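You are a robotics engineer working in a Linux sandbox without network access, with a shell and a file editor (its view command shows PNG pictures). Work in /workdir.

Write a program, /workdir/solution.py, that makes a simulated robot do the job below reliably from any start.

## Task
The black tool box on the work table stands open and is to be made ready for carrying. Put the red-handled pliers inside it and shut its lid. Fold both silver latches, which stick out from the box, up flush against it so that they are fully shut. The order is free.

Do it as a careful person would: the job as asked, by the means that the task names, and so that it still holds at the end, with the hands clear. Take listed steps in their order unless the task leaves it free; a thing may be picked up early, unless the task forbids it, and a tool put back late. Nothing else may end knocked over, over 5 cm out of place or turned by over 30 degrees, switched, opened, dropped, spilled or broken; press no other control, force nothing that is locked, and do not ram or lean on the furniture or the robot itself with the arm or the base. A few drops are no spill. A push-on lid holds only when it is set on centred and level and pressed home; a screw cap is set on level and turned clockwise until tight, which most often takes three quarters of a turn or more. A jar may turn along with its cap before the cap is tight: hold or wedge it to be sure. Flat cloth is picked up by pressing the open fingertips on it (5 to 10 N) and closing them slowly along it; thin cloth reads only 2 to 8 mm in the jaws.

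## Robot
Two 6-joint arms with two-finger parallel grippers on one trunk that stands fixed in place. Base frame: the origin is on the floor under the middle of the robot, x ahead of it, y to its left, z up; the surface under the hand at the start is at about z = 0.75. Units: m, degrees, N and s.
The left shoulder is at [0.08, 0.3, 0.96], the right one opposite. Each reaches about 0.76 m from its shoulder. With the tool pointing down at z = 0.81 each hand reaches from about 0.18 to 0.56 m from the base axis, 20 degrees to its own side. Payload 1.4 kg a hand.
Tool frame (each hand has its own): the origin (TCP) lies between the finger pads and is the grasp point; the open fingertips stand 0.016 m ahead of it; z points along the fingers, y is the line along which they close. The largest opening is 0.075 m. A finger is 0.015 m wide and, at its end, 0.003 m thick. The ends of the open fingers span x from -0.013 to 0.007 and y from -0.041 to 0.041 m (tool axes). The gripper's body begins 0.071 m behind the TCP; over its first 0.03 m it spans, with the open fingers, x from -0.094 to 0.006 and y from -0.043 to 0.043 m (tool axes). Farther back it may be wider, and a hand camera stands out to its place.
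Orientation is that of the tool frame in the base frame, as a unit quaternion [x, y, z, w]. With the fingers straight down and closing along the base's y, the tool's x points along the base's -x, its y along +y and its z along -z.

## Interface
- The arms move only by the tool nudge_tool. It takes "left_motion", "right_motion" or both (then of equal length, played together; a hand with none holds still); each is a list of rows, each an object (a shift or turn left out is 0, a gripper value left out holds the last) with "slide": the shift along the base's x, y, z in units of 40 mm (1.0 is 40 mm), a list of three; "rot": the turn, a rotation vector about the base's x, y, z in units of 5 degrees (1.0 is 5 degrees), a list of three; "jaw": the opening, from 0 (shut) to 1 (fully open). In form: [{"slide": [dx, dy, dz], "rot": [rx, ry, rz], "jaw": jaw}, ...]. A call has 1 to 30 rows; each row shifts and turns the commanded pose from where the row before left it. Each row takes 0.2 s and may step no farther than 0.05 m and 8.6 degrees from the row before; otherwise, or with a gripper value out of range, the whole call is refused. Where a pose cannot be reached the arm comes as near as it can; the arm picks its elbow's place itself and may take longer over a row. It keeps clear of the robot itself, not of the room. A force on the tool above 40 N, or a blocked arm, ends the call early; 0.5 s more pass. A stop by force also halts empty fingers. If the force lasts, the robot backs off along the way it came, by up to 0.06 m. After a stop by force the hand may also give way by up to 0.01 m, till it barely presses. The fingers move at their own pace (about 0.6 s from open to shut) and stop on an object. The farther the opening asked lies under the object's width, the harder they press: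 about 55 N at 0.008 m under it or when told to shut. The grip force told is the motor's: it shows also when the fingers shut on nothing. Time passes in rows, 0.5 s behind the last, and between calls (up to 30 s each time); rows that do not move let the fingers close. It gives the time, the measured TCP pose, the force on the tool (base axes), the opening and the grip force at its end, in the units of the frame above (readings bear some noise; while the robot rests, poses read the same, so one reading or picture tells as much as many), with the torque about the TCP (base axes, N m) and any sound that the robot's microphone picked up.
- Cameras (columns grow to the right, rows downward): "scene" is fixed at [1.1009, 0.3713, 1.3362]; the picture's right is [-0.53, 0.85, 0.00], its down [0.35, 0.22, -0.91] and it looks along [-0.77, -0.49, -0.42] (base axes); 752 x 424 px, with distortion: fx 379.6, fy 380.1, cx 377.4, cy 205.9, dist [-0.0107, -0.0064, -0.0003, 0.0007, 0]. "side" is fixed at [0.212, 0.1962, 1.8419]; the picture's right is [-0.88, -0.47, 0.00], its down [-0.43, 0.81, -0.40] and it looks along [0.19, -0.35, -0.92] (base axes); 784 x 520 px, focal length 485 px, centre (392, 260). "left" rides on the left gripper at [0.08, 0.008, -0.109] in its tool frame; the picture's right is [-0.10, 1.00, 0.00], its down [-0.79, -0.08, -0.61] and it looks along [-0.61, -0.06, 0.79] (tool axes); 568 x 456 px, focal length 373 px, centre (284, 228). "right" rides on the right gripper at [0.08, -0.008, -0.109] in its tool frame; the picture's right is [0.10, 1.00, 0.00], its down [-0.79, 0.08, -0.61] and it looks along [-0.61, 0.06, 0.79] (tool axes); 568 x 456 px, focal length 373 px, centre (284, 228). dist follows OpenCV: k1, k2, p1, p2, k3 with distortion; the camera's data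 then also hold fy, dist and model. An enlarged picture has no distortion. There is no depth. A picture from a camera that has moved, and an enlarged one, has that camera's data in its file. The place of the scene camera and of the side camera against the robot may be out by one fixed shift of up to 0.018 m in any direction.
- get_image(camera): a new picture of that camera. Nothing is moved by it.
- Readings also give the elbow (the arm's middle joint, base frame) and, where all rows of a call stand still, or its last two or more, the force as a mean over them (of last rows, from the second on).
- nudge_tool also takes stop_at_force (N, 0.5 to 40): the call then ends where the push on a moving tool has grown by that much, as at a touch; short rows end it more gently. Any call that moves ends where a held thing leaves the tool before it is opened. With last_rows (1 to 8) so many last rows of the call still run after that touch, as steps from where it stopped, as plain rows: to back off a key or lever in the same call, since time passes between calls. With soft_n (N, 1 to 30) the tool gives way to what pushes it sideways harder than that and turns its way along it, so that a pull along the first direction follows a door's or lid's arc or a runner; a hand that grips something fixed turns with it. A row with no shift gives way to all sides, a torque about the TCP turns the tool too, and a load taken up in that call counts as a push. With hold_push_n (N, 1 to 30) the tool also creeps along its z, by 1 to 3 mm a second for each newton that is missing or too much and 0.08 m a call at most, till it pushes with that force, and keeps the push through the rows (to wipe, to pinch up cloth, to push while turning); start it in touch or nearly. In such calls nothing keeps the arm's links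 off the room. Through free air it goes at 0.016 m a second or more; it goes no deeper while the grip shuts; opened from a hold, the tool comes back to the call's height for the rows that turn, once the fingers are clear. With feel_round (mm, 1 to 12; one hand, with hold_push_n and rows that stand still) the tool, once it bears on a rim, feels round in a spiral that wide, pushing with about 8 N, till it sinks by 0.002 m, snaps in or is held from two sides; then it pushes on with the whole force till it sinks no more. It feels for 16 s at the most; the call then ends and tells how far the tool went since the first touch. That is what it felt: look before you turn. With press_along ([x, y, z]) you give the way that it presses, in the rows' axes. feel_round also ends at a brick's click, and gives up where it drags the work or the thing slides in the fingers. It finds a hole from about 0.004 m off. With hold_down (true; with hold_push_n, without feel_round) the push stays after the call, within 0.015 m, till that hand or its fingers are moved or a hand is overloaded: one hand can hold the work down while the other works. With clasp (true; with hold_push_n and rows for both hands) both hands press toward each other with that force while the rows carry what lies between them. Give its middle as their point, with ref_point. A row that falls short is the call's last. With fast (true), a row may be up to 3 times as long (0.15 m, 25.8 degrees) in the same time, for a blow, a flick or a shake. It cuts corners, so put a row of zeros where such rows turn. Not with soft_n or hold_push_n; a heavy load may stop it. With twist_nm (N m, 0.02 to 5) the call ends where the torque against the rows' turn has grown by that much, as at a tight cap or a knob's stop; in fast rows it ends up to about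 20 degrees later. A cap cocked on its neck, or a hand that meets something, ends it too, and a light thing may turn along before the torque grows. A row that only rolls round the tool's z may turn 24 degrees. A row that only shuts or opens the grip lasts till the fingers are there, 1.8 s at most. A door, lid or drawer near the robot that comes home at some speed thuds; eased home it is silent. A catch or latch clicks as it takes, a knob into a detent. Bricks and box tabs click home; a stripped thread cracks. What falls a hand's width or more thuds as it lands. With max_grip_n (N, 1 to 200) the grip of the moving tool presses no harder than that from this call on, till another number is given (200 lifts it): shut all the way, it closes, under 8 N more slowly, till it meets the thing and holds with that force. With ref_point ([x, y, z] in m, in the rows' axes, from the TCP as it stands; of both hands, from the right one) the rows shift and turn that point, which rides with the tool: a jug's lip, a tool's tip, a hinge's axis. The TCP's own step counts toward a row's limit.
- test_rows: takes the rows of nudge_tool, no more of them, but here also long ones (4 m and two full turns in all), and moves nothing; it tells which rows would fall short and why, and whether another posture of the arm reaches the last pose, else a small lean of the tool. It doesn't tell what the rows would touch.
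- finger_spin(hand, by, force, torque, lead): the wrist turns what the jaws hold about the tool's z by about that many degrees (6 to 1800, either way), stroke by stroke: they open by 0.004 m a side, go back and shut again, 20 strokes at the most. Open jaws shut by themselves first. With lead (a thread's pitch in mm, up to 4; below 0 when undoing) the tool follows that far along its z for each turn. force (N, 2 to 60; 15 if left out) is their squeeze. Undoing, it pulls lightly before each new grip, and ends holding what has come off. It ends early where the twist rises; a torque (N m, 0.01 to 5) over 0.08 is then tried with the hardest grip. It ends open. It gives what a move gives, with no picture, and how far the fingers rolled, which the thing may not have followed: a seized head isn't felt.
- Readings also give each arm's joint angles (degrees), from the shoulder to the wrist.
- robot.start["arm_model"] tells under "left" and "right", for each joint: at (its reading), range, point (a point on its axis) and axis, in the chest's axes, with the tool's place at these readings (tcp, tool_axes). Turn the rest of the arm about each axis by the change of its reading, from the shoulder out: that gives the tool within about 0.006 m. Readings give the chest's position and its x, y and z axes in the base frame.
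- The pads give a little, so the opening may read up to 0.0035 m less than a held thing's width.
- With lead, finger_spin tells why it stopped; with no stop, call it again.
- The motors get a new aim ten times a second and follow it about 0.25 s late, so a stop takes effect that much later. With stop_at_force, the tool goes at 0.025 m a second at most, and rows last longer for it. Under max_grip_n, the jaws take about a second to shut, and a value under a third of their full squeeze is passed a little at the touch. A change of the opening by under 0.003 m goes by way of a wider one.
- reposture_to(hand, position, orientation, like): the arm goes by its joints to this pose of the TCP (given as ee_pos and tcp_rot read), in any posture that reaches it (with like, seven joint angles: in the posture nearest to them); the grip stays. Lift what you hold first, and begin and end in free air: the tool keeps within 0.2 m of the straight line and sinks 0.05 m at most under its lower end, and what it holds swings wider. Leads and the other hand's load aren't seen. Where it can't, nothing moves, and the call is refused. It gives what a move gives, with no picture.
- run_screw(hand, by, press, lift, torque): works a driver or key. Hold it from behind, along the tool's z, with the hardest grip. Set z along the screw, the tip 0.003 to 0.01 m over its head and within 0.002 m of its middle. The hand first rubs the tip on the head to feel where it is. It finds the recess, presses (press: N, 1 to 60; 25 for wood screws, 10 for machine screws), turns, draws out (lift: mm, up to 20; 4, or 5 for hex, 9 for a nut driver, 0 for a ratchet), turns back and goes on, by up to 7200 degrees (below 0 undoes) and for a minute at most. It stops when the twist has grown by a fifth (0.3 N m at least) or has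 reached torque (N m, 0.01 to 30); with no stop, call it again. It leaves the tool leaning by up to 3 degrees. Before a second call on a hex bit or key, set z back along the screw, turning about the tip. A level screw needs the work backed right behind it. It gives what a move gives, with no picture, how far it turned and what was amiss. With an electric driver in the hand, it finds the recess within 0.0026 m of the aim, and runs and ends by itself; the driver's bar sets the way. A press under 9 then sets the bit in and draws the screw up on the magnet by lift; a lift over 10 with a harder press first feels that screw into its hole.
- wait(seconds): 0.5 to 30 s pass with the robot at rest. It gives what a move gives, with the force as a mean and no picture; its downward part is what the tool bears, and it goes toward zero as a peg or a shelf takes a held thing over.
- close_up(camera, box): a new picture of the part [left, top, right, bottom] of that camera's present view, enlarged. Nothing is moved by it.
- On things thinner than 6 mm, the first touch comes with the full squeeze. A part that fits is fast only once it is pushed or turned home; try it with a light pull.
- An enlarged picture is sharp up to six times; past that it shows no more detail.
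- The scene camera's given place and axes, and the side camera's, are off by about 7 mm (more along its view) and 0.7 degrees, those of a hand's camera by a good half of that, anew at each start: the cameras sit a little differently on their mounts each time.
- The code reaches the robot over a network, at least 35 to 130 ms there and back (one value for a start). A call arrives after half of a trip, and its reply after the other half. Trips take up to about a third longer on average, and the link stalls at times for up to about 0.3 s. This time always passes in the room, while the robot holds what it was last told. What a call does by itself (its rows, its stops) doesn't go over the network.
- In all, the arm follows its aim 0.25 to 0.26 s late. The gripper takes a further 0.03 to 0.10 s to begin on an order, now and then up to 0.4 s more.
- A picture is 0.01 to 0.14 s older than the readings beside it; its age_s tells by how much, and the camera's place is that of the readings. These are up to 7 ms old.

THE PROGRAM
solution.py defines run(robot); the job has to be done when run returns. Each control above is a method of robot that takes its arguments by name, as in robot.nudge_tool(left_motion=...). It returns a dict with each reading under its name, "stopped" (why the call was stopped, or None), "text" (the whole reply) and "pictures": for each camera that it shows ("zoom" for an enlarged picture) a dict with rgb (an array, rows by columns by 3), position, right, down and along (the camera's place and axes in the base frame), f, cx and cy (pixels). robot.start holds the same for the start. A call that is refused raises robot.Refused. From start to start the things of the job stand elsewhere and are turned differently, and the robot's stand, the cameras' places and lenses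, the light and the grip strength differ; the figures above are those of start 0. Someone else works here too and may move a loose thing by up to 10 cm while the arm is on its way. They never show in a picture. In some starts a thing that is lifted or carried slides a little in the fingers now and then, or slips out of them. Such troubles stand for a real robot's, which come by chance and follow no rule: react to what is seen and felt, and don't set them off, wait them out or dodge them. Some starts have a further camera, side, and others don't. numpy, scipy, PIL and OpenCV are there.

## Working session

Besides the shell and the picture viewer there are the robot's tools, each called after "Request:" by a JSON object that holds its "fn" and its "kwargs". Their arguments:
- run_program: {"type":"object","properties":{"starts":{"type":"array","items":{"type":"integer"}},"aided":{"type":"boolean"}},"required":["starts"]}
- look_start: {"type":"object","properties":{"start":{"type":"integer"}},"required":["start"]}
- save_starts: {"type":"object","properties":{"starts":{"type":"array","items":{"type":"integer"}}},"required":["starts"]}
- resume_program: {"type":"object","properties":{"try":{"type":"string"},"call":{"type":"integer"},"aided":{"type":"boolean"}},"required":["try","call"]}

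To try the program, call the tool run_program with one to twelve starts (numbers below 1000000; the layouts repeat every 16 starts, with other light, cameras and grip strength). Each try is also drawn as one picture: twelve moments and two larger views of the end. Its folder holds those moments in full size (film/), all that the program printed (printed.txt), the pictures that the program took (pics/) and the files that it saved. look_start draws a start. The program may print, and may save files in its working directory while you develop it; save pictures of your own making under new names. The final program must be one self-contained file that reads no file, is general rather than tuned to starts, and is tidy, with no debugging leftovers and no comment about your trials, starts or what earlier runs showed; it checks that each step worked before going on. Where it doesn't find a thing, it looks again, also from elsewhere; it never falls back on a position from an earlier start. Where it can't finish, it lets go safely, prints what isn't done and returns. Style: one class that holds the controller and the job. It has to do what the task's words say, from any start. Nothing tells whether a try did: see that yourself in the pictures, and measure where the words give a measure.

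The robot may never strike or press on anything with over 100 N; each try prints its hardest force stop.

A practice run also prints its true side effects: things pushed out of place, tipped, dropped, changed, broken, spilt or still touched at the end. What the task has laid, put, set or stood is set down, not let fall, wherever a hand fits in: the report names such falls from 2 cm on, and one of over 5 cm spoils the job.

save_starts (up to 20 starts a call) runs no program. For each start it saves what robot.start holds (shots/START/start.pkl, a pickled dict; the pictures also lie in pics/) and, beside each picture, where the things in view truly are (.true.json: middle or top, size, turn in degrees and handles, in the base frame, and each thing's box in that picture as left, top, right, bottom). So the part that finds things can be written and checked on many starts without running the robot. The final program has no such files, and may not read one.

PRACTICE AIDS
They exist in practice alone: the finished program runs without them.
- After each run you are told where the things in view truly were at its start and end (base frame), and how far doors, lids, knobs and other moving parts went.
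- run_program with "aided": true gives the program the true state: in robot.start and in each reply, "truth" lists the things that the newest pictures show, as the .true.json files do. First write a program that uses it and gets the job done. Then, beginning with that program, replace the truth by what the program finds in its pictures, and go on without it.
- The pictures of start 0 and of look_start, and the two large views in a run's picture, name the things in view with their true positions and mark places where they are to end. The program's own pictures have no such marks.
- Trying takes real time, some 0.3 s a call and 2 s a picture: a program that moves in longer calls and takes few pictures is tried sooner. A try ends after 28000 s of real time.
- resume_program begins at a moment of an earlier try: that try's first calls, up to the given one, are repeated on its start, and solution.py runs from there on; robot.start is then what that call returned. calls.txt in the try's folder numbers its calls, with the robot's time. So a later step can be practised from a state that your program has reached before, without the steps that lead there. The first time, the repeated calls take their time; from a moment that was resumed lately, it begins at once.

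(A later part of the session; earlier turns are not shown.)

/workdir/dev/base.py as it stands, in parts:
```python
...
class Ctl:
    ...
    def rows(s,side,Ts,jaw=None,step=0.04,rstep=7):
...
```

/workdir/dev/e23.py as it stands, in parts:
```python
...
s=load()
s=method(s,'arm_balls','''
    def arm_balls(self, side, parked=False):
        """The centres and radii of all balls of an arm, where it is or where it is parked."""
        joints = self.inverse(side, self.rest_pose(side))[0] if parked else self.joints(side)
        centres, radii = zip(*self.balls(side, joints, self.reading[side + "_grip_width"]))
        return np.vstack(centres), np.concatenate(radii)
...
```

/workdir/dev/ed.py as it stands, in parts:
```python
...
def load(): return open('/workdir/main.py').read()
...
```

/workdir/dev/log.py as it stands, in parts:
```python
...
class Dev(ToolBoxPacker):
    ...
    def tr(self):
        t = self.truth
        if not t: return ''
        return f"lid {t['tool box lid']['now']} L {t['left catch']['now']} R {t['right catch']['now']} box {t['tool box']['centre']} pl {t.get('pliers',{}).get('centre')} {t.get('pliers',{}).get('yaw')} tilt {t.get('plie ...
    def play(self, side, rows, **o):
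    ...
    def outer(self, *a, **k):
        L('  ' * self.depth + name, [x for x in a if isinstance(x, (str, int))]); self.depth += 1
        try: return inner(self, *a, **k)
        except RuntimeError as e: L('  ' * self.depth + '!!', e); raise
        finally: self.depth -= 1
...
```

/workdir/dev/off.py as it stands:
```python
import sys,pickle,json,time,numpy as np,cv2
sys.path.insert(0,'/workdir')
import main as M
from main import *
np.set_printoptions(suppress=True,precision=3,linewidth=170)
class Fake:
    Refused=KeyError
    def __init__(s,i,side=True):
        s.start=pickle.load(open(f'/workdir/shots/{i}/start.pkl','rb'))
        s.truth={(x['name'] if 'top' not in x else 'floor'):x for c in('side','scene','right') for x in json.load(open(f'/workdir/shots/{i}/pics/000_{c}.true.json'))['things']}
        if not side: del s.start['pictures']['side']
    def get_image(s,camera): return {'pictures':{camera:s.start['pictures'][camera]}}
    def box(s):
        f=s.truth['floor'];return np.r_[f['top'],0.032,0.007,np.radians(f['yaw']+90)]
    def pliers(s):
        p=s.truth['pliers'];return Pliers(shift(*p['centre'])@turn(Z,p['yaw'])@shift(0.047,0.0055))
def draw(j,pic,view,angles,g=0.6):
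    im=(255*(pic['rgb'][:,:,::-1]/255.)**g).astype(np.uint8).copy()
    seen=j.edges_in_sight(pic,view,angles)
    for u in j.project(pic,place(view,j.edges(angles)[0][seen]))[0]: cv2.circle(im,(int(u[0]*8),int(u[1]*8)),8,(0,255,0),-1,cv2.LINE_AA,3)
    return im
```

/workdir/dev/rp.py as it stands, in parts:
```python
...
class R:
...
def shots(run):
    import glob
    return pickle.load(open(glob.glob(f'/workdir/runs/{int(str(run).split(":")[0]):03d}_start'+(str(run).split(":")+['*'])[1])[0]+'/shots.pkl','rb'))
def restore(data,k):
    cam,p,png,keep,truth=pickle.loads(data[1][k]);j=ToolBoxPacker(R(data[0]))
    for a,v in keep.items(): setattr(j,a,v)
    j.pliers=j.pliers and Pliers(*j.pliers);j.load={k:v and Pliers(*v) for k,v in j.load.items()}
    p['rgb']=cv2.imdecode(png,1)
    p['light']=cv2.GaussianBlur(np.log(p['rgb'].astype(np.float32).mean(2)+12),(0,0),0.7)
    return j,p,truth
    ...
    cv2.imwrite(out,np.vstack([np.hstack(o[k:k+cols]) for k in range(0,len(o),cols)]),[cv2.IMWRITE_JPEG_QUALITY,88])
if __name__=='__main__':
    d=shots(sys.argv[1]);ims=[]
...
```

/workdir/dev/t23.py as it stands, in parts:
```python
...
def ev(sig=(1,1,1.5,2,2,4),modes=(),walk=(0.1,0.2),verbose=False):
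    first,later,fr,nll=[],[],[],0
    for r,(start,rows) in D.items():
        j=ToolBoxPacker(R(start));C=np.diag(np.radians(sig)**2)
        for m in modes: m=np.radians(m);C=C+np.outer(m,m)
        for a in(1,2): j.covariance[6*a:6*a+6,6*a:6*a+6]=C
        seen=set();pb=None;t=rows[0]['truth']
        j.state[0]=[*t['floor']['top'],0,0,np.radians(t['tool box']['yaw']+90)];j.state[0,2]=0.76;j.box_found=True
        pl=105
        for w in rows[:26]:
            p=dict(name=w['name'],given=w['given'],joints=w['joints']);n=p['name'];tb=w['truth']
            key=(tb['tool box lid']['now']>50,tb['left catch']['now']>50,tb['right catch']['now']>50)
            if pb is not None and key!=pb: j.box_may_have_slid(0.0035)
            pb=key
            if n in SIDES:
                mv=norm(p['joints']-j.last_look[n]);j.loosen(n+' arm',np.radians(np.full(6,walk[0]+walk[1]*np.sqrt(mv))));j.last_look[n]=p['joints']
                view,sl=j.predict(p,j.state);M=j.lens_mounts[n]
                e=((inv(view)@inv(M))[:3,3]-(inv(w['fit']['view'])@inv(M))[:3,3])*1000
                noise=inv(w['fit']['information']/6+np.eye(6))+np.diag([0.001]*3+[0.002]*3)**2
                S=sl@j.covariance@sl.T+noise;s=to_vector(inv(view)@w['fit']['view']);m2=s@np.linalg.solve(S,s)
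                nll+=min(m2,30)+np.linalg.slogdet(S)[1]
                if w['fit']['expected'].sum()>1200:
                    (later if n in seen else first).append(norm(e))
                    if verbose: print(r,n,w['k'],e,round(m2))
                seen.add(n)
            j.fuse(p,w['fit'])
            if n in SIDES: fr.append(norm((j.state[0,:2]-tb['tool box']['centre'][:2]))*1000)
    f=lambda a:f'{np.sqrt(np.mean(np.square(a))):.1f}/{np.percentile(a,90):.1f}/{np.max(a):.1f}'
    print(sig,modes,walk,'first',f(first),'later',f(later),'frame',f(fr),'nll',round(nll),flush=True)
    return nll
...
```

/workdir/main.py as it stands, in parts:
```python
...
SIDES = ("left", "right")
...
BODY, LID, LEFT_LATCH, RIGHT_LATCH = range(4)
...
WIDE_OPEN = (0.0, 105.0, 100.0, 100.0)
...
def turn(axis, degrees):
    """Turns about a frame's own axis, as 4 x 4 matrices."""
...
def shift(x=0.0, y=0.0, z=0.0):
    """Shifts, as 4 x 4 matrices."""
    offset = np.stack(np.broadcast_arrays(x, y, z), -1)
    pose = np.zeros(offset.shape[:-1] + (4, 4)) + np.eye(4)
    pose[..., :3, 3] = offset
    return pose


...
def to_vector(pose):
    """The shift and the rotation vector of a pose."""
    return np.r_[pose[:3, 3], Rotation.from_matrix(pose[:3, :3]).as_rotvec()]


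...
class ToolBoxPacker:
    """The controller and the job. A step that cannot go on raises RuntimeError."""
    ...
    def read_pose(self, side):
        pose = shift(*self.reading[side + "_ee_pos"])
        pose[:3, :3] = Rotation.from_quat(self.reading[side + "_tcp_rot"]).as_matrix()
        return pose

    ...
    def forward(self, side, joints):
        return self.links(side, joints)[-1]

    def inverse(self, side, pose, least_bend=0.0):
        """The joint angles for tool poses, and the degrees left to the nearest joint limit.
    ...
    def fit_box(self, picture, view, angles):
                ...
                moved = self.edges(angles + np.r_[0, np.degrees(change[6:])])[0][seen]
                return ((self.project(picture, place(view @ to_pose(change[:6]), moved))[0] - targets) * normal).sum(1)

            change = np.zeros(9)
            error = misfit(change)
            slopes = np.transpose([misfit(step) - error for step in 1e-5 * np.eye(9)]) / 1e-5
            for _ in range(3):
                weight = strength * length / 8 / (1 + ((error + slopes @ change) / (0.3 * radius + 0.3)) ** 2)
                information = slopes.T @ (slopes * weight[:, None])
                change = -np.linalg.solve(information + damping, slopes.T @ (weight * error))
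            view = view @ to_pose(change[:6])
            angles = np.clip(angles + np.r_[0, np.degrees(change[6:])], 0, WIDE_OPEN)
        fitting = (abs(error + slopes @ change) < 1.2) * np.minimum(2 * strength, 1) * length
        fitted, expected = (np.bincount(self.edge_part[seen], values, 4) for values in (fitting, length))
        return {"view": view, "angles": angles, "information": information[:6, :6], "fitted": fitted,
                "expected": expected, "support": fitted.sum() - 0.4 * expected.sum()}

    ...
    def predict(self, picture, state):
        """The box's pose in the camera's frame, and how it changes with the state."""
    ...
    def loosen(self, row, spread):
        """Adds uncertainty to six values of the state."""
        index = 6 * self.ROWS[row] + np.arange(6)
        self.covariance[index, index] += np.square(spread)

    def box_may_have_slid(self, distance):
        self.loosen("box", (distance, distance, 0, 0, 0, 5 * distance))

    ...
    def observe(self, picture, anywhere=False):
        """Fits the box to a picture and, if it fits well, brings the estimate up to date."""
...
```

```bash
cd /workdir/dev && export OMP_NUM_THREADS=1 OPENBLAS_NUM_THREADS=1 && ls ../runs | tail -32 | tr '\n' ' ' && cat > t31.py <<'E'
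import sys,pickle,glob
from rp import *
for run in sys.argv[1:]:
    d=shots(run);rows=[]
    for k in range(len(d[1])):
        j,p,t=restore(d,k)
        if not j.box_found:
            f=j.observe(p,anywhere=True)
        else:
            j.angles[LID]=t['tool box lid']['now'];j.angles[2]=t['left catch']['now'];j.angles[3]=t['right catch']['now']
            j.angles=np.clip(j.angles,0,WIDE_OPEN)
            if p['name'] in SIDES: j.loosen(p['name']+' arm',np.radians([.5,.5,.5,2,.5,.5]))
            f=j.observe(p)
        if f is None: continue
        rows.append(dict(k=k,name=p['name'],given=p['given'],joints=p.get('joints'),fit=f,truth=t,load=j.load.get(p['name']) is not None,read=j.read_pose(p['name']) if p['name'] in SIDES else None))
    pickle.dump(rows,open(f'/workdir/dev/g_{run.replace(":","_")}.pkl','wb'))
    print(run,len(rows),end='; ',flush=True)
E
A=$(ls ../runs | grep -E '^02[4-7]' | sed -E 's/^0([0-9]+)_start/\1:/'); set -- $A; (python t31.py $(echo $A | cut -d' ' -f1-16) &  python t31.py $(echo $A | cut -d' ' -f17-) ; wait)
```

```text
023_start210 024_start208 024_start210 024_start216 024_start220 024_start221 024_start222 024_start223 025_start220 025_start224 025_start225 025_start226 025_start227 025_start228 025_start229 025_start230 026_start226 026_start230 026_start231 026_start232 026_start233 026_start234 026_start235 026_start236 027_start226 027_start237 027_start238 027_start239 027_start240 027_start241 027_start242 027_start243 26:230 18; 24:208 22; 26:231 23; 24:210 29; 26:232 19; 24:216 26; 26:233 22; 26:234 17; 24:220 30; 26:235 17; 24:221 22; 26:236 18; 24:222 22; 27:226 40; 24:223 23; 25:220 18; 27:237 22; 25:224 21; 27:238 22; 25:225 16; 27:239 22; 25:226 20; 27:240 22; 25:227 21; 27:241 23; 25:228 17; 25:229 17; 27:242 35; 25:230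 21; 27:243 22; 26:226 19; 
```

```bash
cd /workdir/dev && export OMP_NUM_THREADS=1 OPENBLAS_NUM_THREADS=1 && ls g_*.pkl | wc -l && cat > t32.py <<'E'
import sys,pickle,glob
from rp import *
np.set_printoptions(suppress=True,precision=1,linewidth=200)
def truebox(t,t0):
    top=np.array(t0['floor']['top']);c0=np.array(t0['tool box']['centre']);tb=t['tool box']
    ax=np.array(t['tool box lid']['axis'],float)
    return shift(*(top+np.array(tb['centre'])-c0))@shift(z=0.002)@turn(Z,tb['yaw']+90)@turn(X,1.8 if tb['tilt']>1 else 0)
if __name__=='__main__':
  for f in sorted(glob.glob('g_*.pkl'),key=lambda f:int(f[5:-4])%16):
    run=f[2:-4].replace('_',':');rows=pickle.load(open(f,'rb'));j=ToolBoxPacker(R(shots(run)[0]))
    t0=rows[0]['truth'];out=f'{int(run[3:])%16:2d} {run} '
    for side in SIDES:
        A=[]
        for r in rows:
            if r['name']!=side or r['fit']['expected'].sum()<1400 or r['load']: continue
            if 'floor' not in t0: continue
            tool=truebox(r['truth'],t0)@inv(r['fit']['view'])@inv(j.lens_mounts[side]);read=r['read']
            rv=np.degrees(to_vector(tool@inv(read))[3:])
            dq=np.degrees(j.inverse(side,tool)[0]-j.inverse(side,read)[0])
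            A.append(np.r_[(tool-read)[:3,3]*1000,norm(rv),dq])
        if A: A=np.array(A);m=np.median(A,0);out+=f'| {side[0]} n{len(A)} dp {m[:3].round()} rot {m[3]:.1f} dq {m[4:]} '
    print(out)
E
python t32.py
```

```text
31
 0 24:208 | l n1 dp [  9. -14.   3.] rot 3.5 dq [-2.4  4.9 -7.7  5.  -0.9 -2.8] | r n5 dp [ 6. -6. -2.] rot 2.0 dq [-0.6  0.6  0.1 -0.2  1.3  0.8] 
 0 25:224 | l n1 dp [14. -3. -3.] rot 4.2 dq [ 1.6  5.9 -4.8  2.5  0.   1.1] | r n7 dp [ 1. -2. -1.] rot 2.2 dq [ 0.3 -0.1  0.   1.2  1.3  1.3] 
 0 27:240 | l n3 dp [ 4. -1. -4.] rot 3.1 dq [ 0.   3.7 -3.8  6.4 -0.   0.1] | r n4 dp [-4. -4. -1.] rot 2.7 dq [ 0.  -1.   0.7  1.4  1.7  1.5] 
 1 25:225 | l n4 dp [ 3. -3.  5.] rot 6.4 dq [-0.6  1.9 -3.5  3.3 -1.1 -6.1] | r n3 dp [-6.  3.  9.] rot 3.6 dq [ 1.  -1.9  1.  -1.1  1.1  3.8] 
 1 27:241 | l n3 dp [1. 4. 9.] rot 6.5 dq [ 0.9  1.8 -3.9  3.4 -0.4 -5. ] | r n3 dp [-6. -2.  9.] rot 3.7 dq [ 0.2 -3.5  2.9 -1.2  0.7  3.3] 
 2 25:226 | l n5 dp [12. -6.  1.] rot 3.9 dq [-2.5  4.3 -4.6  2.6 -3.3  2.4] | r n4 dp [  5. -25. -23.] rot 10.0 dq [-4.9  6.9 -6.8 10.8 -4.7 -5.3] 
 2 27:226 | l n3 dp [14. -4. -4.] rot 5.2 dq [ 1.2  6.7 -6.6  3.9 -0.5  4.2] | r n9 dp [ 11. -35. -20.] rot 10.4 dq [-5.6  5.5 -5.8 10.  -6.4 -6.7] 
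 2 26:226 | l n2 dp [15. -6. -1.] rot 4.5 dq [-1.9  3.  -4.   1.8 -2.2  1.1] | r n3 dp [  5. -24. -24.] rot 9.9 dq [-4.4  7.2 -7.1 10.5 -4.4 -5.3] 
 2 27:242 | l n5 dp [ 4. -2. -3.] rot 3.6 dq [-1.3  0.8 -1.2  1.3 -2.   2.8] | r n3 dp [  6.  -7. -30.] rot 10.0 dq [-1.9  8.7 -7.3  8.9 -2.7 -3. ] 
 2 24:210 | l n6 dp [ 5. -2. -1.] rot 4.6 dq [-0.4  2.9 -4.   3.6 -1.7  3.3] | r n3 dp [ 14. -11. -28.] rot 9.8 dq [-2.5  8.3 -6.1  7.9 -2.6 -3.8] 
 3 25:227 | l n1 dp [10. -5. 12.] rot 3.5 dq [ -1.6   7.  -11.9   7.6  -1.6  -1.5] | r n7 dp [-7. -3.  1.] rot 1.6 dq [-0.5 -0.9  0.2  1.3 -1.  -1.2] 
 3 27:243 | l n1 dp [ 4.  5. -2.] rot 4.9 dq [ 0.7  3.6 -4.3  5.4 -0.4  0.9] | r n5 dp [ 1. -0.  3.] rot 1.7 dq [-0.  -0.1 -0.5  0.8 -0.5 -1.1] 
 4 25:228 | l n3 dp [ -3. -10.  13.] rot 2.6 dq [-3.1 -2.3 -1.9  2.6 -4.  -1.8] | r n4 dp [ 2. -6. -4.] rot 2.2 dq [-1.4  0.1  0.3  0.1 -1.9 -3. ] 
 5 25:229 | l n4 dp [-2. -4. -3.] rot 3.3 dq [-1.8  2.3 -2.3  3.8 -2.2 -1.5] | r n3 dp [-3. -2.  4.] rot 3.2 dq [-0.7 -3.1  3.1 -1.7 -1.  -2.5] 
 6 25:230 | l n2 dp [-2. -6.  8.] rot 3.3 dq [-0.4 -3.4  4.6 -5.2  0.8 -2.6] | r n5 dp [1. 4. 5.] rot 4.6 dq [ 0.7  0.4 -1.8  0.5  0.8 -3.2] 
 6 26:230 | l n2 dp [ 0. -4.  1.] rot 4.0 dq [ 0.3 -3.2  5.8 -5.9  1.9 -1.6] | r n6 dp [2. 4. 6.] rot 3.8 dq [ 0.6  0.3 -1.8  0.4  0.3 -3.1] 
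 7 26:231 | l n3 dp [-1. -3. 12.] rot 2.6 dq [-1.1  0.  -3.1  2.3 -0.1  1.3] | r n5 dp [-1. 10.  8.] rot 4.8 dq [ 1.7 -2.7  1.9 -3.9  0.7  1.5] 
 8 24:216 | l n4 dp [17. -0. -8.] rot 4.8 dq [ 2.4  5.7 -4.3  2.4  2.8  4.6] | r n4 dp [-1. -6. -2.] rot 5.3 dq [-1.7 -0.7  1.3 -0.7 -2.9  3.5] 
 8 26:232 | l n4 dp [-2.  3.  1.] rot 4.8 dq [ 0.4  2.3 -3.4  6.   1.6  2.8] | r n3 dp [-7. -7.  3.] rot 4.3 dq [-2.1 -1.6  1.5  0.2 -3.6  2.5] 
 9 26:233 | l n4 dp [-0. -6.  8.] rot 3.0 dq [-2.5  0.  -3.   2.5 -3.4 -0.7] | r n5 dp [-6. -3.  5.] rot 2.1 dq [ 0.3 -2.5  2.2 -1.1  1.2  0.7] 
10 26:234 | l n4 dp [ 3. -6.  4.] rot 5.2 dq [-2.7  0.8 -3.1  2.2 -2.9  3.6] | r n3 dp [-7. -2.  3.] rot 6.1 dq [-1.3 -1.8  0.7  1.8 -0.8  4.8] 
11 26:235 | l n3 dp [  3. -11.   6.] rot 4.8 dq [-3.9  0.2 -2.7  0.7 -5.6 -1.1] | r n3 dp [ 4. -1. -9.] rot 3.2 dq [-0.2  1.6 -1.7  2.6  0.1 -0.6] 
12 24:220 | l n2 dp [ 2. -3. -2.] rot 0.9 dq [-0.5 -0.5  1.3 -1.4 -0.3 -0.6] | r n8 dp [8. 6. 5.] rot 2.0 dq [-0.4  2.1 -3.4  0.7 -1.8  0.7] 
12 25:220 | l n2 dp [ 3. -5.  1.] rot 1.0 dq [-0.8  2.3 -4.1  2.4 -0.9 -1. ] | r n6 dp [5. 6. 4.] rot 2.5 dq [-0.8  1.7 -1.8 -1.8 -2.5 -0. ] 
12 26:236 | l n3 dp [1. 0. 0.] rot 1.0 dq [ 0.2  0.5 -0.8  0.9  0.1 -0.4] | r n6 dp [-3. -3.  5.] rot 2.1 dq [-0.9 -1.5  0.2  0.3 -2.7 -0.7] 
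13 24:221 | l n4 dp [ 1. -3.  9.] rot 2.2 dq [-1.1  0.6 -3.8  3.8 -2.  -2.4] | r n3 dp [-6.  2.  7.] rot 4.3 dq [ 0.6 -3.3  3.7 -3.   1.3 -1.1] 
13 27:237 | l n5 dp [ 1. -5.  7.] rot 2.1 dq [-1.4 -0.7 -1.8 -0.1 -2.5 -3.3] | r n2 dp [-3. -2.  6.] rot 4.2 dq [-0.1 -3.6  3.1 -2.7  0.5 -1.8] 
14 27:238 | l n1 dp [ 5. -4.  0.] rot 3.3 dq [-1.1  3.2 -3.4  2.4 -2.7  0.4] | r n4 dp [ 5. -0. -2.] rot 1.4 dq [-0.3 -0.8  1.4 -2.5 -0.2 -1.1] 
14 24:222 | l n1 dp [ 12. -12.  12.] rot 3.3 dq [-2.9  5.8 -7.3  3.2 -3.9 -1.1] | r n6 dp [ 2. -1. -1.] rot 1.5 dq [-0.2 -0.8  1.  -1.5 -0.7 -1.6] 
15 27:239 | l n3 dp [12. -9. -2.] rot 4.2 dq [-1.1  5.5 -6.   3.6 -0.2 -3.1] | r n4 dp [  2. -10.  -6.] rot 3.1 dq [-0.5  0.4  0.7  0.5  0.3 -0.3] 
15 24:223 | l n1 dp [ 8.  3. -3.] rot 3.8 dq [ 2.3  3.2 -2.4  1.9  0.4 -1. ] | r n5 dp [  0. -14.  -8.] rot 3.8 dq [-2.4  1.5 -1.4  3.5 -0.4 -2. ] 
```

```bash
cd /workdir/dev && export OMP_NUM_THREADS=1 OPENBLAS_NUM_THREADS=1 && cat > t33.py <<'E'
import sys,pickle,glob
from rp import *
np.set_printoptions(suppress=True,precision=1,linewidth=200)
runs=[f[2:-4].replace('_',':') for f in sorted(glob.glob('g_*.pkl'))]
D={r:(shots(r)[0],pickle.load(open(f'g_{r.replace(":","_")}.pkl','rb'))) for r in runs}
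def fuse(j,picture,fit):
    noise = inv(fit["information"] / 6 + np.eye(6)) + np.diag([0.001] * 3 + [0.002] * 3) ** 2
    state = j.state
    for _ in range(2):
        view, slopes = j.predict(picture, state)
        surprise = to_vector(inv(view) @ fit["view"]) + slopes @ (state - j.state).ravel()
        spread = slopes @ j.covariance @ slopes.T + noise
        gain = j.covariance @ slopes.T @ inv(spread)
        state = j.state + (gain @ surprise).reshape(state.shape)
    j.state, j.covariance = state, j.covariance - gain @ spread @ gain.T
def ev(sig=(1,1,1.5,2,2,4),modes=(),walk=(0.1,0.2),wm=0,verbose=False):
    first,later,fr,nll,big=[],[],[],0,[]
    for r,(start,rows) in D.items():
        j=ToolBoxPacker(R(start));C=np.diag(np.radians(sig)**2)
        for m in modes: m=np.radians(m);C=C+np.outer(m,m)
        for a in(1,2): j.covariance[6*a:6*a+6,6*a:6*a+6]=C
        seen=set();pb=None;t=rows[0]['truth']
        j.state[0]=[*t['tool box']['centre'],0,0,np.radians(t['tool box']['yaw']+90)];j.state[0,2]=0.76;j.box_found=True
        for w in rows:
            p=dict(name=w['name'],given=w['given'],joints=w['joints']);n=p['name'];tb=w['truth']
            key=np.r_[tb['tool box']['centre'][:2],np.radians(tb['tool box']['yaw'])/5]
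            if pb is not None and norm(key-pb)>0.0005: j.box_may_have_slid(max(0.0035,norm(key-pb)))
            pb=key
            if n in SIDES:
                mv=norm(p['joints']-j.last_look[n]);s=walk[0]+walk[1]*np.sqrt(mv);j.last_look[n]=p['joints']
                a=j.ROWS[n+' arm']
                j.covariance[6*a:6*a+6,6*a:6*a+6]+=C*(wm*s)**2 if wm else np.eye(6)*np.radians(s)**2
                view,sl=j.predict(p,j.state);M=j.lens_mounts[n]
                e=((inv(view)@inv(M))[:3,3]-(inv(w['fit']['view'])@inv(M))[:3,3])*1000
                noise=inv(w['fit']['information']/6+np.eye(6))+np.diag([0.001]*3+[0.002]*3)**2
                S=sl@j.covariance@sl.T+noise;s=to_vector(inv(view)@w['fit']['view']);m2=s@np.linalg.solve(S,s)
                nll+=min(m2,40)+np.linalg.slogdet(S)[1]
                if m2>25: big.append(f"{r}#{w['k']}{n[0]}:{m2:.0f}")
                if w['fit']['expected'].sum()>1200:
                    (later if n in seen else first).append(norm(e))
                    if verbose: print(r,n,w['k'],e,round(m2))
                seen.add(n)
            fuse(j,p,w['fit'])
            if n in SIDES: fr.append(norm((j.state[0,:2]-tb['tool box']['centre'][:2]))*1000)
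    f=lambda a:f'{np.sqrt(np.mean(np.square(a))):.1f}/{np.percentile(a,90):.1f}/{np.max(a):.1f}'
    print(sig,modes,walk,wm,'first',f(first),'later',f(later),'frame',f(fr),'nll',round(nll),len(big),' '.join(big[:8]),flush=True)
    return nll
if __name__=='__main__':
  if sys.argv[1]=='a':
    ev()
    ev(sig=(1,1,1.5,3.5,2,4))
    ev(modes=[(0,3,-3,3,0,0)])
    ev(sig=(1,1.5,1.5,2,1.5,3),modes=[(0,3,-3,3.5,0,0)])
    ev(sig=(1,1.5,1.5,2,1.5,3),modes=[(0,3,-3,3.5,0,0),(1.5,0,0,0,1.5,1.5)])
  else:
    ev(sig=(1,1.5,1.5,2,1.5,3),modes=[(0,3,-3,3.5,0,0)],wm=0.5)
    ev(sig=(1,1.5,1.5,2,1.5,3),modes=[(0,3,-3,3.5,0,0)],wm=0.8)
    ev(sig=(1,1.5,1.5,2,1.5,3),modes=[(0,3,-3,3.5,0,0)],walk=(0.1,0.4))
    ev(sig=(1.5,2,2,4,2,4))
    ev(walk=(0.1,0.4))
E
time (python t33.py a & python t33.py b; wait)
```

```text
(1, 1, 1.5, 2, 2, 4) () (0.1, 0.2) 0 first 20.3/33.9/42.1 later 8.6/12.4/31.1 frame 14.4/23.6/37.1 nll -15960 18 24:210#4r:27 24:210#5r:31 24:210#26r:36 24:221#22l:31 25:224#25r:35 25:226#3r:27 25:226#19r:166 25:226#22r:29
(1, 1.5, 1.5, 2, 1.5, 3) [(0, 3, -3, 3.5, 0, 0)] (0.1, 0.2) 0.5 first 19.0/27.7/39.8 later 9.0/13.6/33.5 frame 12.5/20.1/38.3 nll -15931 19 24:210#5r:37 24:210#26r:42 24:216#15r:26 24:216#19l:28 24:221#22l:35 25:224#25r:36 25:226#19r:117 25:226#22r:31
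(1, 1, 1.5, 3.5, 2, 4) () (0.1, 0.2) 0 first 20.2/33.3/39.8 later 8.7/12.5/30.6 frame 14.9/24.5/38.1 nll -16021 14 24:210#5r:25 24:210#26r:36 24:221#22l:30 25:224#25r:35 25:226#19r:166 25:226#22r:27 26:233#25r:36 26:233#27l:25
(1, 1.5, 1.5, 2, 1.5, 3) [(0, 3, -3, 3.5, 0, 0)] (0.1, 0.2) 0.8 first 18.9/28.0/39.8 later 9.3/13.4/32.2 frame 12.5/20.5/36.5 nll -15742 10 24:210#5r:32 24:210#26r:36 24:221#22l:28 25:224#25r:32 25:226#19r:52 26:233#25r:26 27:226#36r:42 27:226#43r:110
(1, 1, 1.5, 2, 2, 4) [(0, 3, -3, 3, 0, 0)] (0.1, 0.2) 0 first 19.0/28.9/39.8 later 9.2/13.7/33.3 frame 12.5/20.3/38.4 nll -16002 16 24:210#5r:36 24:210#26r:47 24:221#22l:34 25:224#25r:35 25:226#19r:158 25:226#22r:35 26:231#30l:26 26:233#25r:33
(1, 1.5, 1.5, 2, 1.5, 3) [(0, 3, -3, 3.5, 0, 0)] (0.1, 0.4) 0 first 18.9/28.5/39.8 later 9.8/14.4/32.5 frame 12.5/20.5/37.0 nll -15742 7 24:210#5r:30 24:210#26r:40 25:224#25r:32 25:226#19r:81 27:226#36r:34 27:226#43r:109 27:242#30r:30
(1, 1.5, 1.5, 2, 1.5, 3) [(0, 3, -3, 3.5, 0, 0)] (0.1, 0.2) 0 first 18.9/28.2/39.8 later 9.3/13.8/33.1 frame 12.4/20.4/38.4 nll -16030 16 24:210#5r:35 24:210#26r:47 24:221#22l:34 25:224#25r:35 25:226#19r:158 25:226#22r:35 26:231#30l:26 26:233#25r:34
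(1.5, 2, 2, 4, 2, 4) () (0.1, 0.2) 0 first 19.8/31.1/39.8 later 9.0/13.2/30.9 frame 14.5/23.9/39.5 nll -15975 14 24:210#5r:27 24:210#26r:38 24:221#22l:32 25:224#25r:35 25:226#19r:163 25:226#22r:30 26:233#25r:36 27:226#36r:70
(1, 1.5, 1.5, 2, 1.5, 3) [(0, 3, -3, 3.5, 0, 0), (1.5, 0, 0, 0, 1.5, 1.5)] (0.1, 0.2) 0 first 18.7/27.6/39.8 later 9.3/13.7/32.9 frame 12.2/19.5/38.2 nll -16002 15 24:210#5r:35 24:210#26r:46 24:221#22l:33 25:224#25r:36 25:226#19r:156 25:226#22r:37 26:231#30l:25 26:233#25r:33
(1, 1, 1.5, 2, 2, 4) () (0.1, 0.4) 0 first 20.4/34.2/41.6 later 9.0/13.6/29.6 frame 14.4/24.5/35.8 nll -15673 11 24:210#4r:26 24:210#5r:27 24:210#26r:29 25:224#25r:32 25:226#3r:26 25:226#19r:89 26:226#3r:28 27:226#4r:33
real	1m16.255s
user	2m29.400s
sys	0m0.541s
```

```bash
cd /workdir/dev && export OMP_NUM_THREADS=1 OPENBLAS_NUM_THREADS=1 && cat > t34.py <<'E'
from t32 import *
for run in sys.argv[2:]:
    rows=pickle.load(open(f'g_{run.replace(":","_")}.pkl','rb'));j=ToolBoxPacker(R(shots(run)[0]));side=sys.argv[1];t0=rows[0]['truth']
    for r in rows:
        if r['name']!=side or r['fit']['expected'].sum()<1000: continue
        tool=truebox(r['truth'],t0)@inv(r['fit']['view'])@inv(j.lens_mounts[side]);read=r['read']
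        rv=np.degrees(to_vector(tool@inv(read))[3:]);q=j.inverse(side,read)[0]
        print(run,r['k'],'q%.2f'%(r['fit']['fitted'].sum()/r['fit']['expected'].sum()),int(r['fit']['expected'].sum()),np.degrees(q).round(),'dp',((tool-read)[:3,3]*1000).round(),'rot',rv,'tool',rv@read[:3,:3],'dq',np.degrees(j.inverse(side,tool)[0]-q))
E
python t34.py right 25:226 27:226 27:242 24:210 26:226
```

```text
25:226 3 q0.76 1840 [ 20.   2. 112.  25. -14. -12.] dp [  1. -24. -20.] rot [-2.4  9.3  2. ] tool [-3.8  8.9  1.4] dq [-4.5  7.2 -7.3 11.2 -4.1 -5.2]
25:226 10 q0.77 2563 [ 26.  -4. 114.  21.  -6. -23.] dp [  5. -25. -26.] rot [-3.9  9.2  2.2] tool [-5.9  8.4  0.1] dq [-5.2  6.7 -6.3 10.4 -5.3 -5.3]
25:226 16 q0.71 1691 [ 38.  49.  44.  28.  11. -25.] dp [  6. -32. -38.] rot [-6.7  8.3  2.5] tool [-6.2  8.4 -3.4] dq [ -3.6   6.8 -10.8  14.2  -4.7  -3.9]
25:226 19 q0.80 1140 [ 36.  50.  40.  29.   2. -34.] dp [  1. -26. -11.] rot [-2.9  3.1  1.7] tool [-3.3  2.8 -1.4] dq [-2.6 -1.3  1.8  3.7 -3.4 -2.8]
25:226 22 q0.77 1699 [ -7.   8. 144. -56. -51.  35.] dp [ 18. -12. -33.] rot [0.4 9.4 1.5] tool [2.7 6.2 6.7] dq [-1.9  7.2 -8.  12.2 -3.1 -2.6]
25:226 25 q0.85 1855 [41. 17. 69. 63.  5. 42.] dp [  4. -43. -17.] rot [-4.6  9.   2.5] tool [ 4.   9.4 -1.8] dq [-6.6  4.2 -4.7 10.1 -5.7 -7.3]
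27:226 4 q0.77 2127 [ 14.   8. 102.  31. -18. -10.] dp [ -0. -20. -18.] rot [-1.7  9.4  1.9] tool [-3.3  8.9  1.9] dq [-3.4  7.6 -8.8 12.2 -3.3 -4.4]
27:226 11 q0.85 2644 [37.  6. 91. 45. 10.  8.] dp [  5. -33. -20.] rot [-5.3  9.1  2.4] tool [-1.1 10.4 -2.9] dq [-5.6  5.5 -5.8 10.  -5.1 -6.2]
27:226 15 q0.89 1169 [  3. -12. 122.  62. -31.  47.] dp [  3. -11.   6.] rot [1.1 9.5 1.4] tool [5.1 7.3 3.8] dq [-3.2  9.3 -7.8 10.7 -1.4 -5.3]
27:226 24 q0.81 1800 [ 16. -10. 140. -18. -47.   2.] dp [ 17. -23. -33.] rot [-2.4  8.8  1.9] tool [-1.5  6.7  6.3] dq [-5.6  9.3 -6.9 11.3 -6.4 -5.9]
27:226 27 q0.82 2833 [33.  4. 94. 37. 11. 17.] dp [  4. -35. -27.] rot [-3.9  9.8  3.3] tool [-0.8 10.7 -2.7] dq [-6.7  5.1 -4.5  9.  -7.7 -6.7]
27:226 30 q0.79 1888 [ -7.  15. 125. -27. -62.  12.] dp [ 16. -14. -30.] rot [2.3 9.3 2.1] tool [-1.5  4.6  8.6] dq [-2.2  9.5 -9.9 12.5 -4.2 -2.7]
27:226 33 q0.87 1765 [ 54. -16. 123.  38.  25. -20.] dp [ 17. -41. -17.] rot [-6.  8.  3.] tool [-6.8  6.4 -4.7] dq [-11.3   2.   -0.9   4.6  -9.3 -11.7]
27:226 36 q0.77 1408 [75. 64. 44. 68. 77. 10.] dp [ 29. -37.  26.] rot [-10.7   6.6   0.9] tool [ -3.2   2.7 -11.9] dq [ -4.7 -10.7  14.5 -10.6  -3.8 -19.7]
27:226 37 q0.84 1839 [ 62.  12. 110.  20.  32.  60.] dp [ 11. -46. -22.] rot [-8.   7.6  2.6] tool [ 5.8  7.9 -5.7] dq [-6.9 -0.   0.2  7.1 -7.3 -7.3]
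27:226 43 q0.79 1165 [76. 59. 49. 55. 78. 14.] dp [ 30. -32.  -1.] rot [-9.4  4.4  2. ] tool [ -2.3   1.5 -10.2] dq [ -4.4  -8.9  17.9 -19.   -4.  -20.9]
27:226 44 q0.83 1865 [ 38.  10.  63.  68. -17.  55.] dp [ 10. -44. -19.] rot [-3.7  9.2  2.5] tool [5.4 8.3 2.6] dq [-8.6  5.7 -6.1 13.3 -7.7 -8.8]
27:242 4 q0.71 1950 [ 21.   3. 114.  19.  -7. -13.] dp [  6.  -7. -30.] rot [-3.1  9.2  2.1] tool [-3.9  9.1  0. ] dq [-1.9  9.1 -8.1  9.1 -2.7 -3. ]
27:242 7 q0.67 1996 [ 14.  -1. 117.  15. -11. -18.] dp [  4.  -2. -32.] rot [-2.2  9.5  2.3] tool [-4.9  8.7  0.5] dq [-1.1  8.7 -7.3  8.9 -2.5 -2.4]
27:242 27 q0.79 1167 [ -5.  22. 123. -32. -68.  26.] dp [  9.  -8. -11.] rot [0.5 8.5 1. ] tool [1.  3.8 7.7] dq [-1.   4.1 -8.  15.7 -1.6 -3.4]
27:242 30 q0.83 1771 [ 35.  -3. 114.  33.   1.  34.] dp [ 13. -25. -30.] rot [-3.5  9.1  2.4] tool [ 2.6  9.6 -0.8] dq [-6.5  8.3 -5.   6.5 -6.2 -6.6]
24:210 4 q0.69 2082 [ 20.  -4. 114.  29.  -6. -16.] dp [  4. -11. -28.] rot [-3.3  9.   2.1] tool [-4.1  8.9 -0.7] dq [-2.5  8.3 -6.1  7.9 -2.6 -3.8]
24:210 23 q0.69 1731 [ -5.   8. 135. -39. -62.  24.] dp [ 26.   1. -26.] rot [0.4 8.3 1.6] tool [0.6 4.9 6.9] dq [ 0.5  8.9 -9.8 10.7 -0.9 -1.6]
24:210 26 q0.70 1459 [ 40. -25. 124.  34.  -2.   8.] dp [ 14. -28. -34.] rot [-4.2  8.4  2.9] tool [-2.3  9.5 -0.1] dq [-9.8  7.2 -1.5  4.6 -9.5 -8.6]
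26:226 3 q0.79 1829 [ 20.   2. 112.  25. -14. -12.] dp [  1. -24. -18.] rot [-2.6  9.3  2. ] tool [-3.8  9.1  1.3] dq [-4.4  7.2 -8.  11.9 -3.9 -5.3]
26:226 9 q0.78 1252 [ 35.  37.  72.   1.  -0. -33.] dp [ 10. -26. -43.] rot [-6.4  8.   1.7] tool [-6.8  7.8 -1.1] dq [-3.4  4.9 -6.4 11.8 -4.2 -3. ]
26:226 12 q0.76 1421 [ 36.  49.  43.  32.   2. -35.] dp [  8. -31. -38.] rot [-6.2  9.2  2.9] tool [-8.5  7.6 -1.6] dq [ -3.8  15.9 -29.   24.3  -5.2  -4.2]
26:226 14 q0.76 2046 [  4.   2. 146. -48. -43.  32.] dp [ 17. -16. -38.] rot [-1.4  9.1  1.6] tool [2.7 7.  5.5] dq [-3.4  8.2 -7.1 10.5 -4.4 -3.4]
26:226 16 q0.85 1962 [ 49. -10. 112.  40.  21.  57.] dp [  5. -43. -24.] rot [-6.2  8.4  2.7] tool [ 5.9  8.  -4.3] dq [-8.8  1.8 -0.3  6.1 -7.7 -9.1]
```

```bash
cd /workdir/dev && export OMP_NUM_THREADS=1 OPENBLAS_NUM_THREADS=1 && cat > t35.py <<'E'
from t32 import *
from scipy.optimize import least_squares
from collections import defaultdict
G=defaultdict(list)
for f in sorted(glob.glob('g_*.pkl')):
    run=f[2:-4].replace('_',':');rows=pickle.load(open(f,'rb'));j=ToolBoxPacker(R(shots(run)[0]));t0=rows[0]['truth']
    if 'floor' not in t0: continue
    for r in rows:
        s=r['name']
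        if s not in SIDES or r['fit']['expected'].sum()<1400: continue
        G[int(run[3:])%16,s].append((j,r,truebox(r['truth'],t0),run))
def resid(x,obs,s,base):
    out=[]
    for j,r,box,run in obs:
        q=r['joints'];cam=j.forward(s,q+np.radians(x[:6]))@inv(j.forward(s,q))@r['given']
        if base: cam=shift(*x[6:9]/1000)@cam
        e=to_vector(inv(inv(cam)@box)@r['fit']['view'])
        noise=inv(r['fit']['information']/6+np.eye(6))+np.diag([0.003]*3+[0.008]*3)**2
        out.append(np.linalg.solve(np.linalg.cholesky(noise),e))
    return np.r_[np.concatenate(out),x[:6]/8,x[6:]/40]
for (lay,s),obs in sorted(G.items()):
    if len(obs)<4: continue
    o=f'{lay:2d} {s[0]} n{len(obs):2d}'
    for base in (0,1):
        r=least_squares(resid,np.zeros(9 if base else 6),args=(obs,s,base),loss='soft_l1')
        o+=f' | chi {np.sqrt(np.mean(r.fun[:6*len(obs)]**2)):.2f} {r.x[:6]}'
    j=obs[0][0];q0=np.radians([0,26.6,93.2,59.8,0,0]);x=r.x
    o+=f' b {x[6:].round()} at home {((j.forward(s,q0+np.radians(x[:6]))-j.forward(s,q0))[:3,3]*1000+x[6:]).round()}'
    print(o)
E
python t35.py
```

```text
 0 l n 5 | chi 1.91 [ 0.8  3.3 -3.3  3.5  0.5  0.7] | chi 0.95 [ 0.9 -0.5  3.1  1.2  0.2  0.8] b [ 21. -14.  15.] at home [-1. -9.  9.]
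 0 r n18 | chi 1.22 [ 0.3  0.2 -0.2  1.   1.5  1.6] | chi 1.18 [ 0.5 -0.4  0.3  1.1  1.5  1.8] b [ 4. -1. -0.] at home [-1. -1.  1.]
 1 l n 8 | chi 1.29 [ 0.4  1.3 -3.2  3.2 -0.  -5.6] | chi 1.23 [-0.2  0.5 -2.2  3.1 -0.1 -6.1] b [8. 5. 1.] at home [ 6. -1.  8.]
 1 r n 7 | chi 1.07 [ 0.2 -2.2  1.4 -1.   0.8  3. ] | chi 0.75 [ 0.2  0.1  0.5 -2.4  1.   3. ] b [-12.  -4.   7.] at home [-5. -3.  3.]
 2 l n21 | chi 1.70 [-0.1  2.8 -2.9  2.5 -1.   3.3] | chi 1.50 [ 0.2  1.2 -1.   2.3 -0.9  3.5] b [ 8. -6.  2.] at home [3. 0. 1.]
 2 r n24 | chi 2.69 [-2.5  5.2 -4.6  9.6 -2.6 -2.7] | chi 1.74 [-0.3  1.2 -2.4 11.1 -2.3 -1.5] b [ 30. -15. -12.] at home [ -5. -11.   1.]
 3 r n14 | chi 1.18 [-0.6 -0.7  0.5  0.5 -1.4 -1.5] | chi 1.14 [-0.8  0.1  1.8 -1.5 -1.3 -1.7] b [-5.  1. 10.] at home [-9. -1.  2.]
 4 r n 5 | chi 0.80 [-0.6 -0.1  0.8  0.1 -1.5 -1.8] | chi 0.60 [ 0.1  0.7  1.6 -1.5 -1.3 -1.4] b [ 2. -9.  9.] at home [-1. -5. -1.]
 5 l n 4 | chi 1.18 [ 0.2  1.2 -1.5  2.7 -0.5  0. ] | chi 0.87 [ 1.2  0.2  0.1  2.4 -0.6  0.4] b [  2. -14.   3.] at home [-9. -5.  4.]
 5 r n 4 | chi 1.02 [-0.1 -1.9  2.  -1.7 -1.2 -2.2] | chi 0.77 [-0.5  0.3  0.9 -2.9 -1.3 -2.4] b [-12.  -1.   7.] at home [-5. -2.  0.]
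 6 l n 4 | chi 0.60 [ 0.2 -2.8  4.5 -5.   1.6 -1.8] | chi 0.48 [ 0.7  0.1  1.6 -4.9  1.8 -1.3] b [-13.  -3.   6.] at home [-1. -5. -4.]
 6 r n11 | chi 1.00 [ 0.5  0.4 -1.  -0.4  0.4 -3.7] | chi 0.90 [-0.   0.9  1.4 -3.1  0.2 -4.1] b [-6.  3. 13.] at home [-2. -1.  1.]
 7 r n 5 | chi 1.16 [ 0.5 -2.4  1.6 -3.9 -0.   0.2] | chi 0.75 [-0.4  0.3 -0.5 -4.5 -0.1 -0.4] b [-17.   4.   4.] at home [4. 2. 1.]
 8 l n 8 | chi 2.14 [ 1.6  1.9 -2.5  3.6  2.6  3.7] | chi 1.78 [ 1.5 -1.2  0.4  3.9  2.5  3.7] b [ 17. -10.   1.] at home [ 0. -6.  9.]
 8 r n 8 | chi 0.97 [-1.5 -1.6  2.3 -1.  -2.8  3.6] | chi 0.85 [-0.9 -0.2  1.5 -1.6 -2.6  4. ] b [-4. -8.  4.] at home [-5. -2. -1.]
 9 l n 4 | chi 1.41 [-0.6  1.  -2.   1.4 -1.5  0.7] | chi 1.35 [ 0.2  0.8 -0.7  0.2 -1.5  1.3] b [-1. -8.  6.] at home [ 1. -2.  4.]
 9 r n 6 | chi 1.23 [-0.4 -2.3  2.3 -1.5  0.4  0. ] | chi 0.99 [-1.1 -0.2  4.8 -6.1  0.3 -0.3] b [-10.   4.  22.] at home [-12.  -3.   2.]
10 l n 4 | chi 0.81 [-1.4  1.2 -2.3  1.4 -1.5  4.1] | chi 0.74 [-0.8  1.5 -1.6  0.8 -1.4  4.5] b [-1. -5.  6.] at home [ 3. -2.  4.]
10 r n 4 | chi 1.01 [-0.6 -0.4 -0.7  1.8 -0.7  5.2] | chi 0.87 [-0.7  0.5 -0.9  0.9 -0.6  5.2] b [-7. -2.  3.] at home [-7. -0.  4.]
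11 r n 4 | chi 1.19 [-0.4  2.4 -1.4  2.2 -0.1 -0.6] | chi 0.83 [-0.8  0.8  1.9  1.1 -0.6 -1. ] b [12.  4. 10.] at home [-4.  0.  0.]
12 l n 7 | chi 0.73 [-0.3  0.7 -1.   0.6 -0.3 -0.7] | chi 0.68 [-0.7  0.2  1.1 -1.  -0.4 -1. ] b [3. 3. 7.] at home [ 0. -1.  1.]
12 r n21 | chi 1.54 [-0.6  0.6 -1.  -0.5 -2.   0. ] | chi 1.50 [-0.8  1.3 -0.5 -1.6 -2.1 -0.1] b [-4.  1.  6.] at home [ 4.  2. -0.]
13 l n 9 | chi 1.10 [-0.4  0.1 -1.6  1.1 -1.4 -1.6] | chi 1.02 [ 0.3  0.9 -1.4  0.5 -1.3 -1.2] b [-5. -5.  5.] at home [-1. -1.  6.]
13 r n 5 | chi 1.27 [-0.2 -2.5  2.2 -3.  -0.  -2. ] | chi 0.95 [-0.3 -0.2 -0.2 -2.9  0.5 -2. ] b [-17.   3.  -1.] at home [-3. -2. -0.]
14 r n12 | chi 1.19 [ 0.  -0.4  1.2 -1.6 -0.4 -0.6] | chi 1.12 [-0.  -1.3  2.3 -1.8 -0.4 -0.7] b [5. 1. 1.] at home [ 2.  2. -1.]
15 l n 4 | chi 1.64 [ 0.3  2.1 -2.1  2.6  0.3 -2.9] | chi 0.89 [ 0.5  0.2 -0.6  3.5  0.4 -2.8] b [17. -6. -1.] at home [ 6. -7.  3.]
15 r n 9 | chi 1.38 [-0.1  0.5  0.4  2.4  0.9  0.4] | chi 1.11 [ 0.2 -1.4  2.   2.7  0.7  0.6] b [13. -1. -2.] at home [-8. -2.  1.]
```

```bash
cd /workdir/dev && export OMP_NUM_THREADS=1 OPENBLAS_NUM_THREADS=1 && cat > t36.py <<'E'
import t33,sys
from t33 import *
Base=ToolBoxPacker
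class V(Base):
    home=np.radians([0,26.6,93.2,59.8,0,0]);bs=0.0;gain=1
    ROWS={**Base.ROWS,'left base':7,'right base':8}
    def __init__(s,r):
        R0=Base.ROWS;V.ROWS,rows=R0,V.ROWS
        super().__init__(r);V.ROWS=rows
        s.state=np.vstack([s.state,np.zeros((2,6))]);C=np.zeros((54,54));C[:42,:42]=s.covariance
        C[42:,42:]=np.diag(np.tile([s.bs]*3+[0]*3,2)**2);s.covariance=C
    def camera_pose(s,p,state=None):
        state=s.state if state is None else state
        pose=super().camera_pose(p,state);n=p['name']
        if n in SIDES:
            o=(s.forward(n,s.home)-s.forward(n,s.home+state[s.ROWS[n+' arm']]))[:3,3]*s.gain+state[s.ROWS[n+' base'],:3]
            pose=shift(*o)@pose
        return pose
t33.ToolBoxPacker=V
def e(bs=0,home=(0,26.6,93.2,59.8,0,0),**k):
    V.bs=bs;V.home=np.radians(home);print(bs,home,end=' ');ev(**k)
if __name__=='__main__':
  if sys.argv[1]=='a':
    e(0,sig=(1,1,1.5,3.5,2,4))
    e(0.005,sig=(1,1,1.5,3.5,2,4))
    e(0,sig=(1,1.5,2,3.5,2,4))
  else:
    e(0,home=(0,20,100,35,0,0),sig=(1,1,1.5,3.5,2,4))
    e(0,sig=(1,1,1.5,3.5,2,4),walk=(0.1,0.1))
    e(0,sig=(1,1,1.5,3.5,2,4),walk=(0.2,0.3))
E
time (python t36.py a & python t36.py b; wait)
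```

```text
0 (0, 20, 100, 35, 0, 0) (1, 1, 1.5, 3.5, 2, 4) () (0.1, 0.2) 0 first 17.8/26.7/39.8 later 8.2/12.1/30.8 frame 7.2/10.6/18.6 nll -15991 23 24:210#29l:79 24:210#33l:30 25:224#25r:34 25:226#19r:314 25:226#21l:26 25:226#27l:29 25:228#15l:26 26:226#13l:27
0 (0, 26.6, 93.2, 59.8, 0, 0) (1, 1, 1.5, 3.5, 2, 4) () (0.1, 0.2) 0 first 18.1/27.1/39.8 later 7.8/11.2/31.2 frame 7.2/10.3/17.2 nll -16157 22 24:210#5r:25 24:216#15r:26 24:216#22l:26 24:221#18l:27 24:221#22l:33 25:224#25r:30 25:226#19r:243 25:226#22r:28
0 (0, 26.6, 93.2, 59.8, 0, 0) (1, 1, 1.5, 3.5, 2, 4) () (0.1, 0.1) 0 first 18.1/27.1/39.8 later 7.7/11.3/31.5 frame 7.1/10.3/18.1 nll -16096 35 24:210#5r:25 24:210#26r:27 24:210#29l:32 24:210#33l:25 24:216#15r:36 24:216#22l:26 24:221#18l:28 24:221#22l:36
0.005 (0, 26.6, 93.2, 59.8, 0, 0) (1, 1, 1.5, 3.5, 2, 4) () (0.1, 0.2) 0 first 17.8/26.4/39.8 later 7.7/11.5/30.2 frame 6.3/9.4/15.1 nll -16332 12 24:216#15r:26 25:224#25r:29 25:226#19r:243 25:226#22r:29 26:231#30l:29 26:233#25r:41 27:226#36r:151 27:226#37r:43
0 (0, 26.6, 93.2, 59.8, 0, 0) (1, 1, 1.5, 3.5, 2, 4) () (0.2, 0.3) 0 first 18.1/27.1/39.8 later 8.0/11.6/31.1 frame 7.3/10.7/16.8 nll -15993 11 24:221#18l:25 24:221#22l:29 25:226#19r:97 26:231#30l:26 26:233#25r:27 26:235#16l:31 27:226#36r:120 27:226#37r:40
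0 (0, 26.6, 93.2, 59.8, 0, 0) (1, 1.5, 2, 3.5, 2, 4) () (0.1, 0.2) 0 first 18.1/27.3/39.8 later 8.0/11.6/31.3 frame 7.2/10.5/17.7 nll -16120 22 24:210#5r:26 24:216#15r:25 24:216#22l:26 24:221#18l:26 24:221#22l:34 25:224#25r:29 25:226#19r:244 25:226#22r:29
real	1m32.830s
user	3m2.827s
sys	0m0.429s
```

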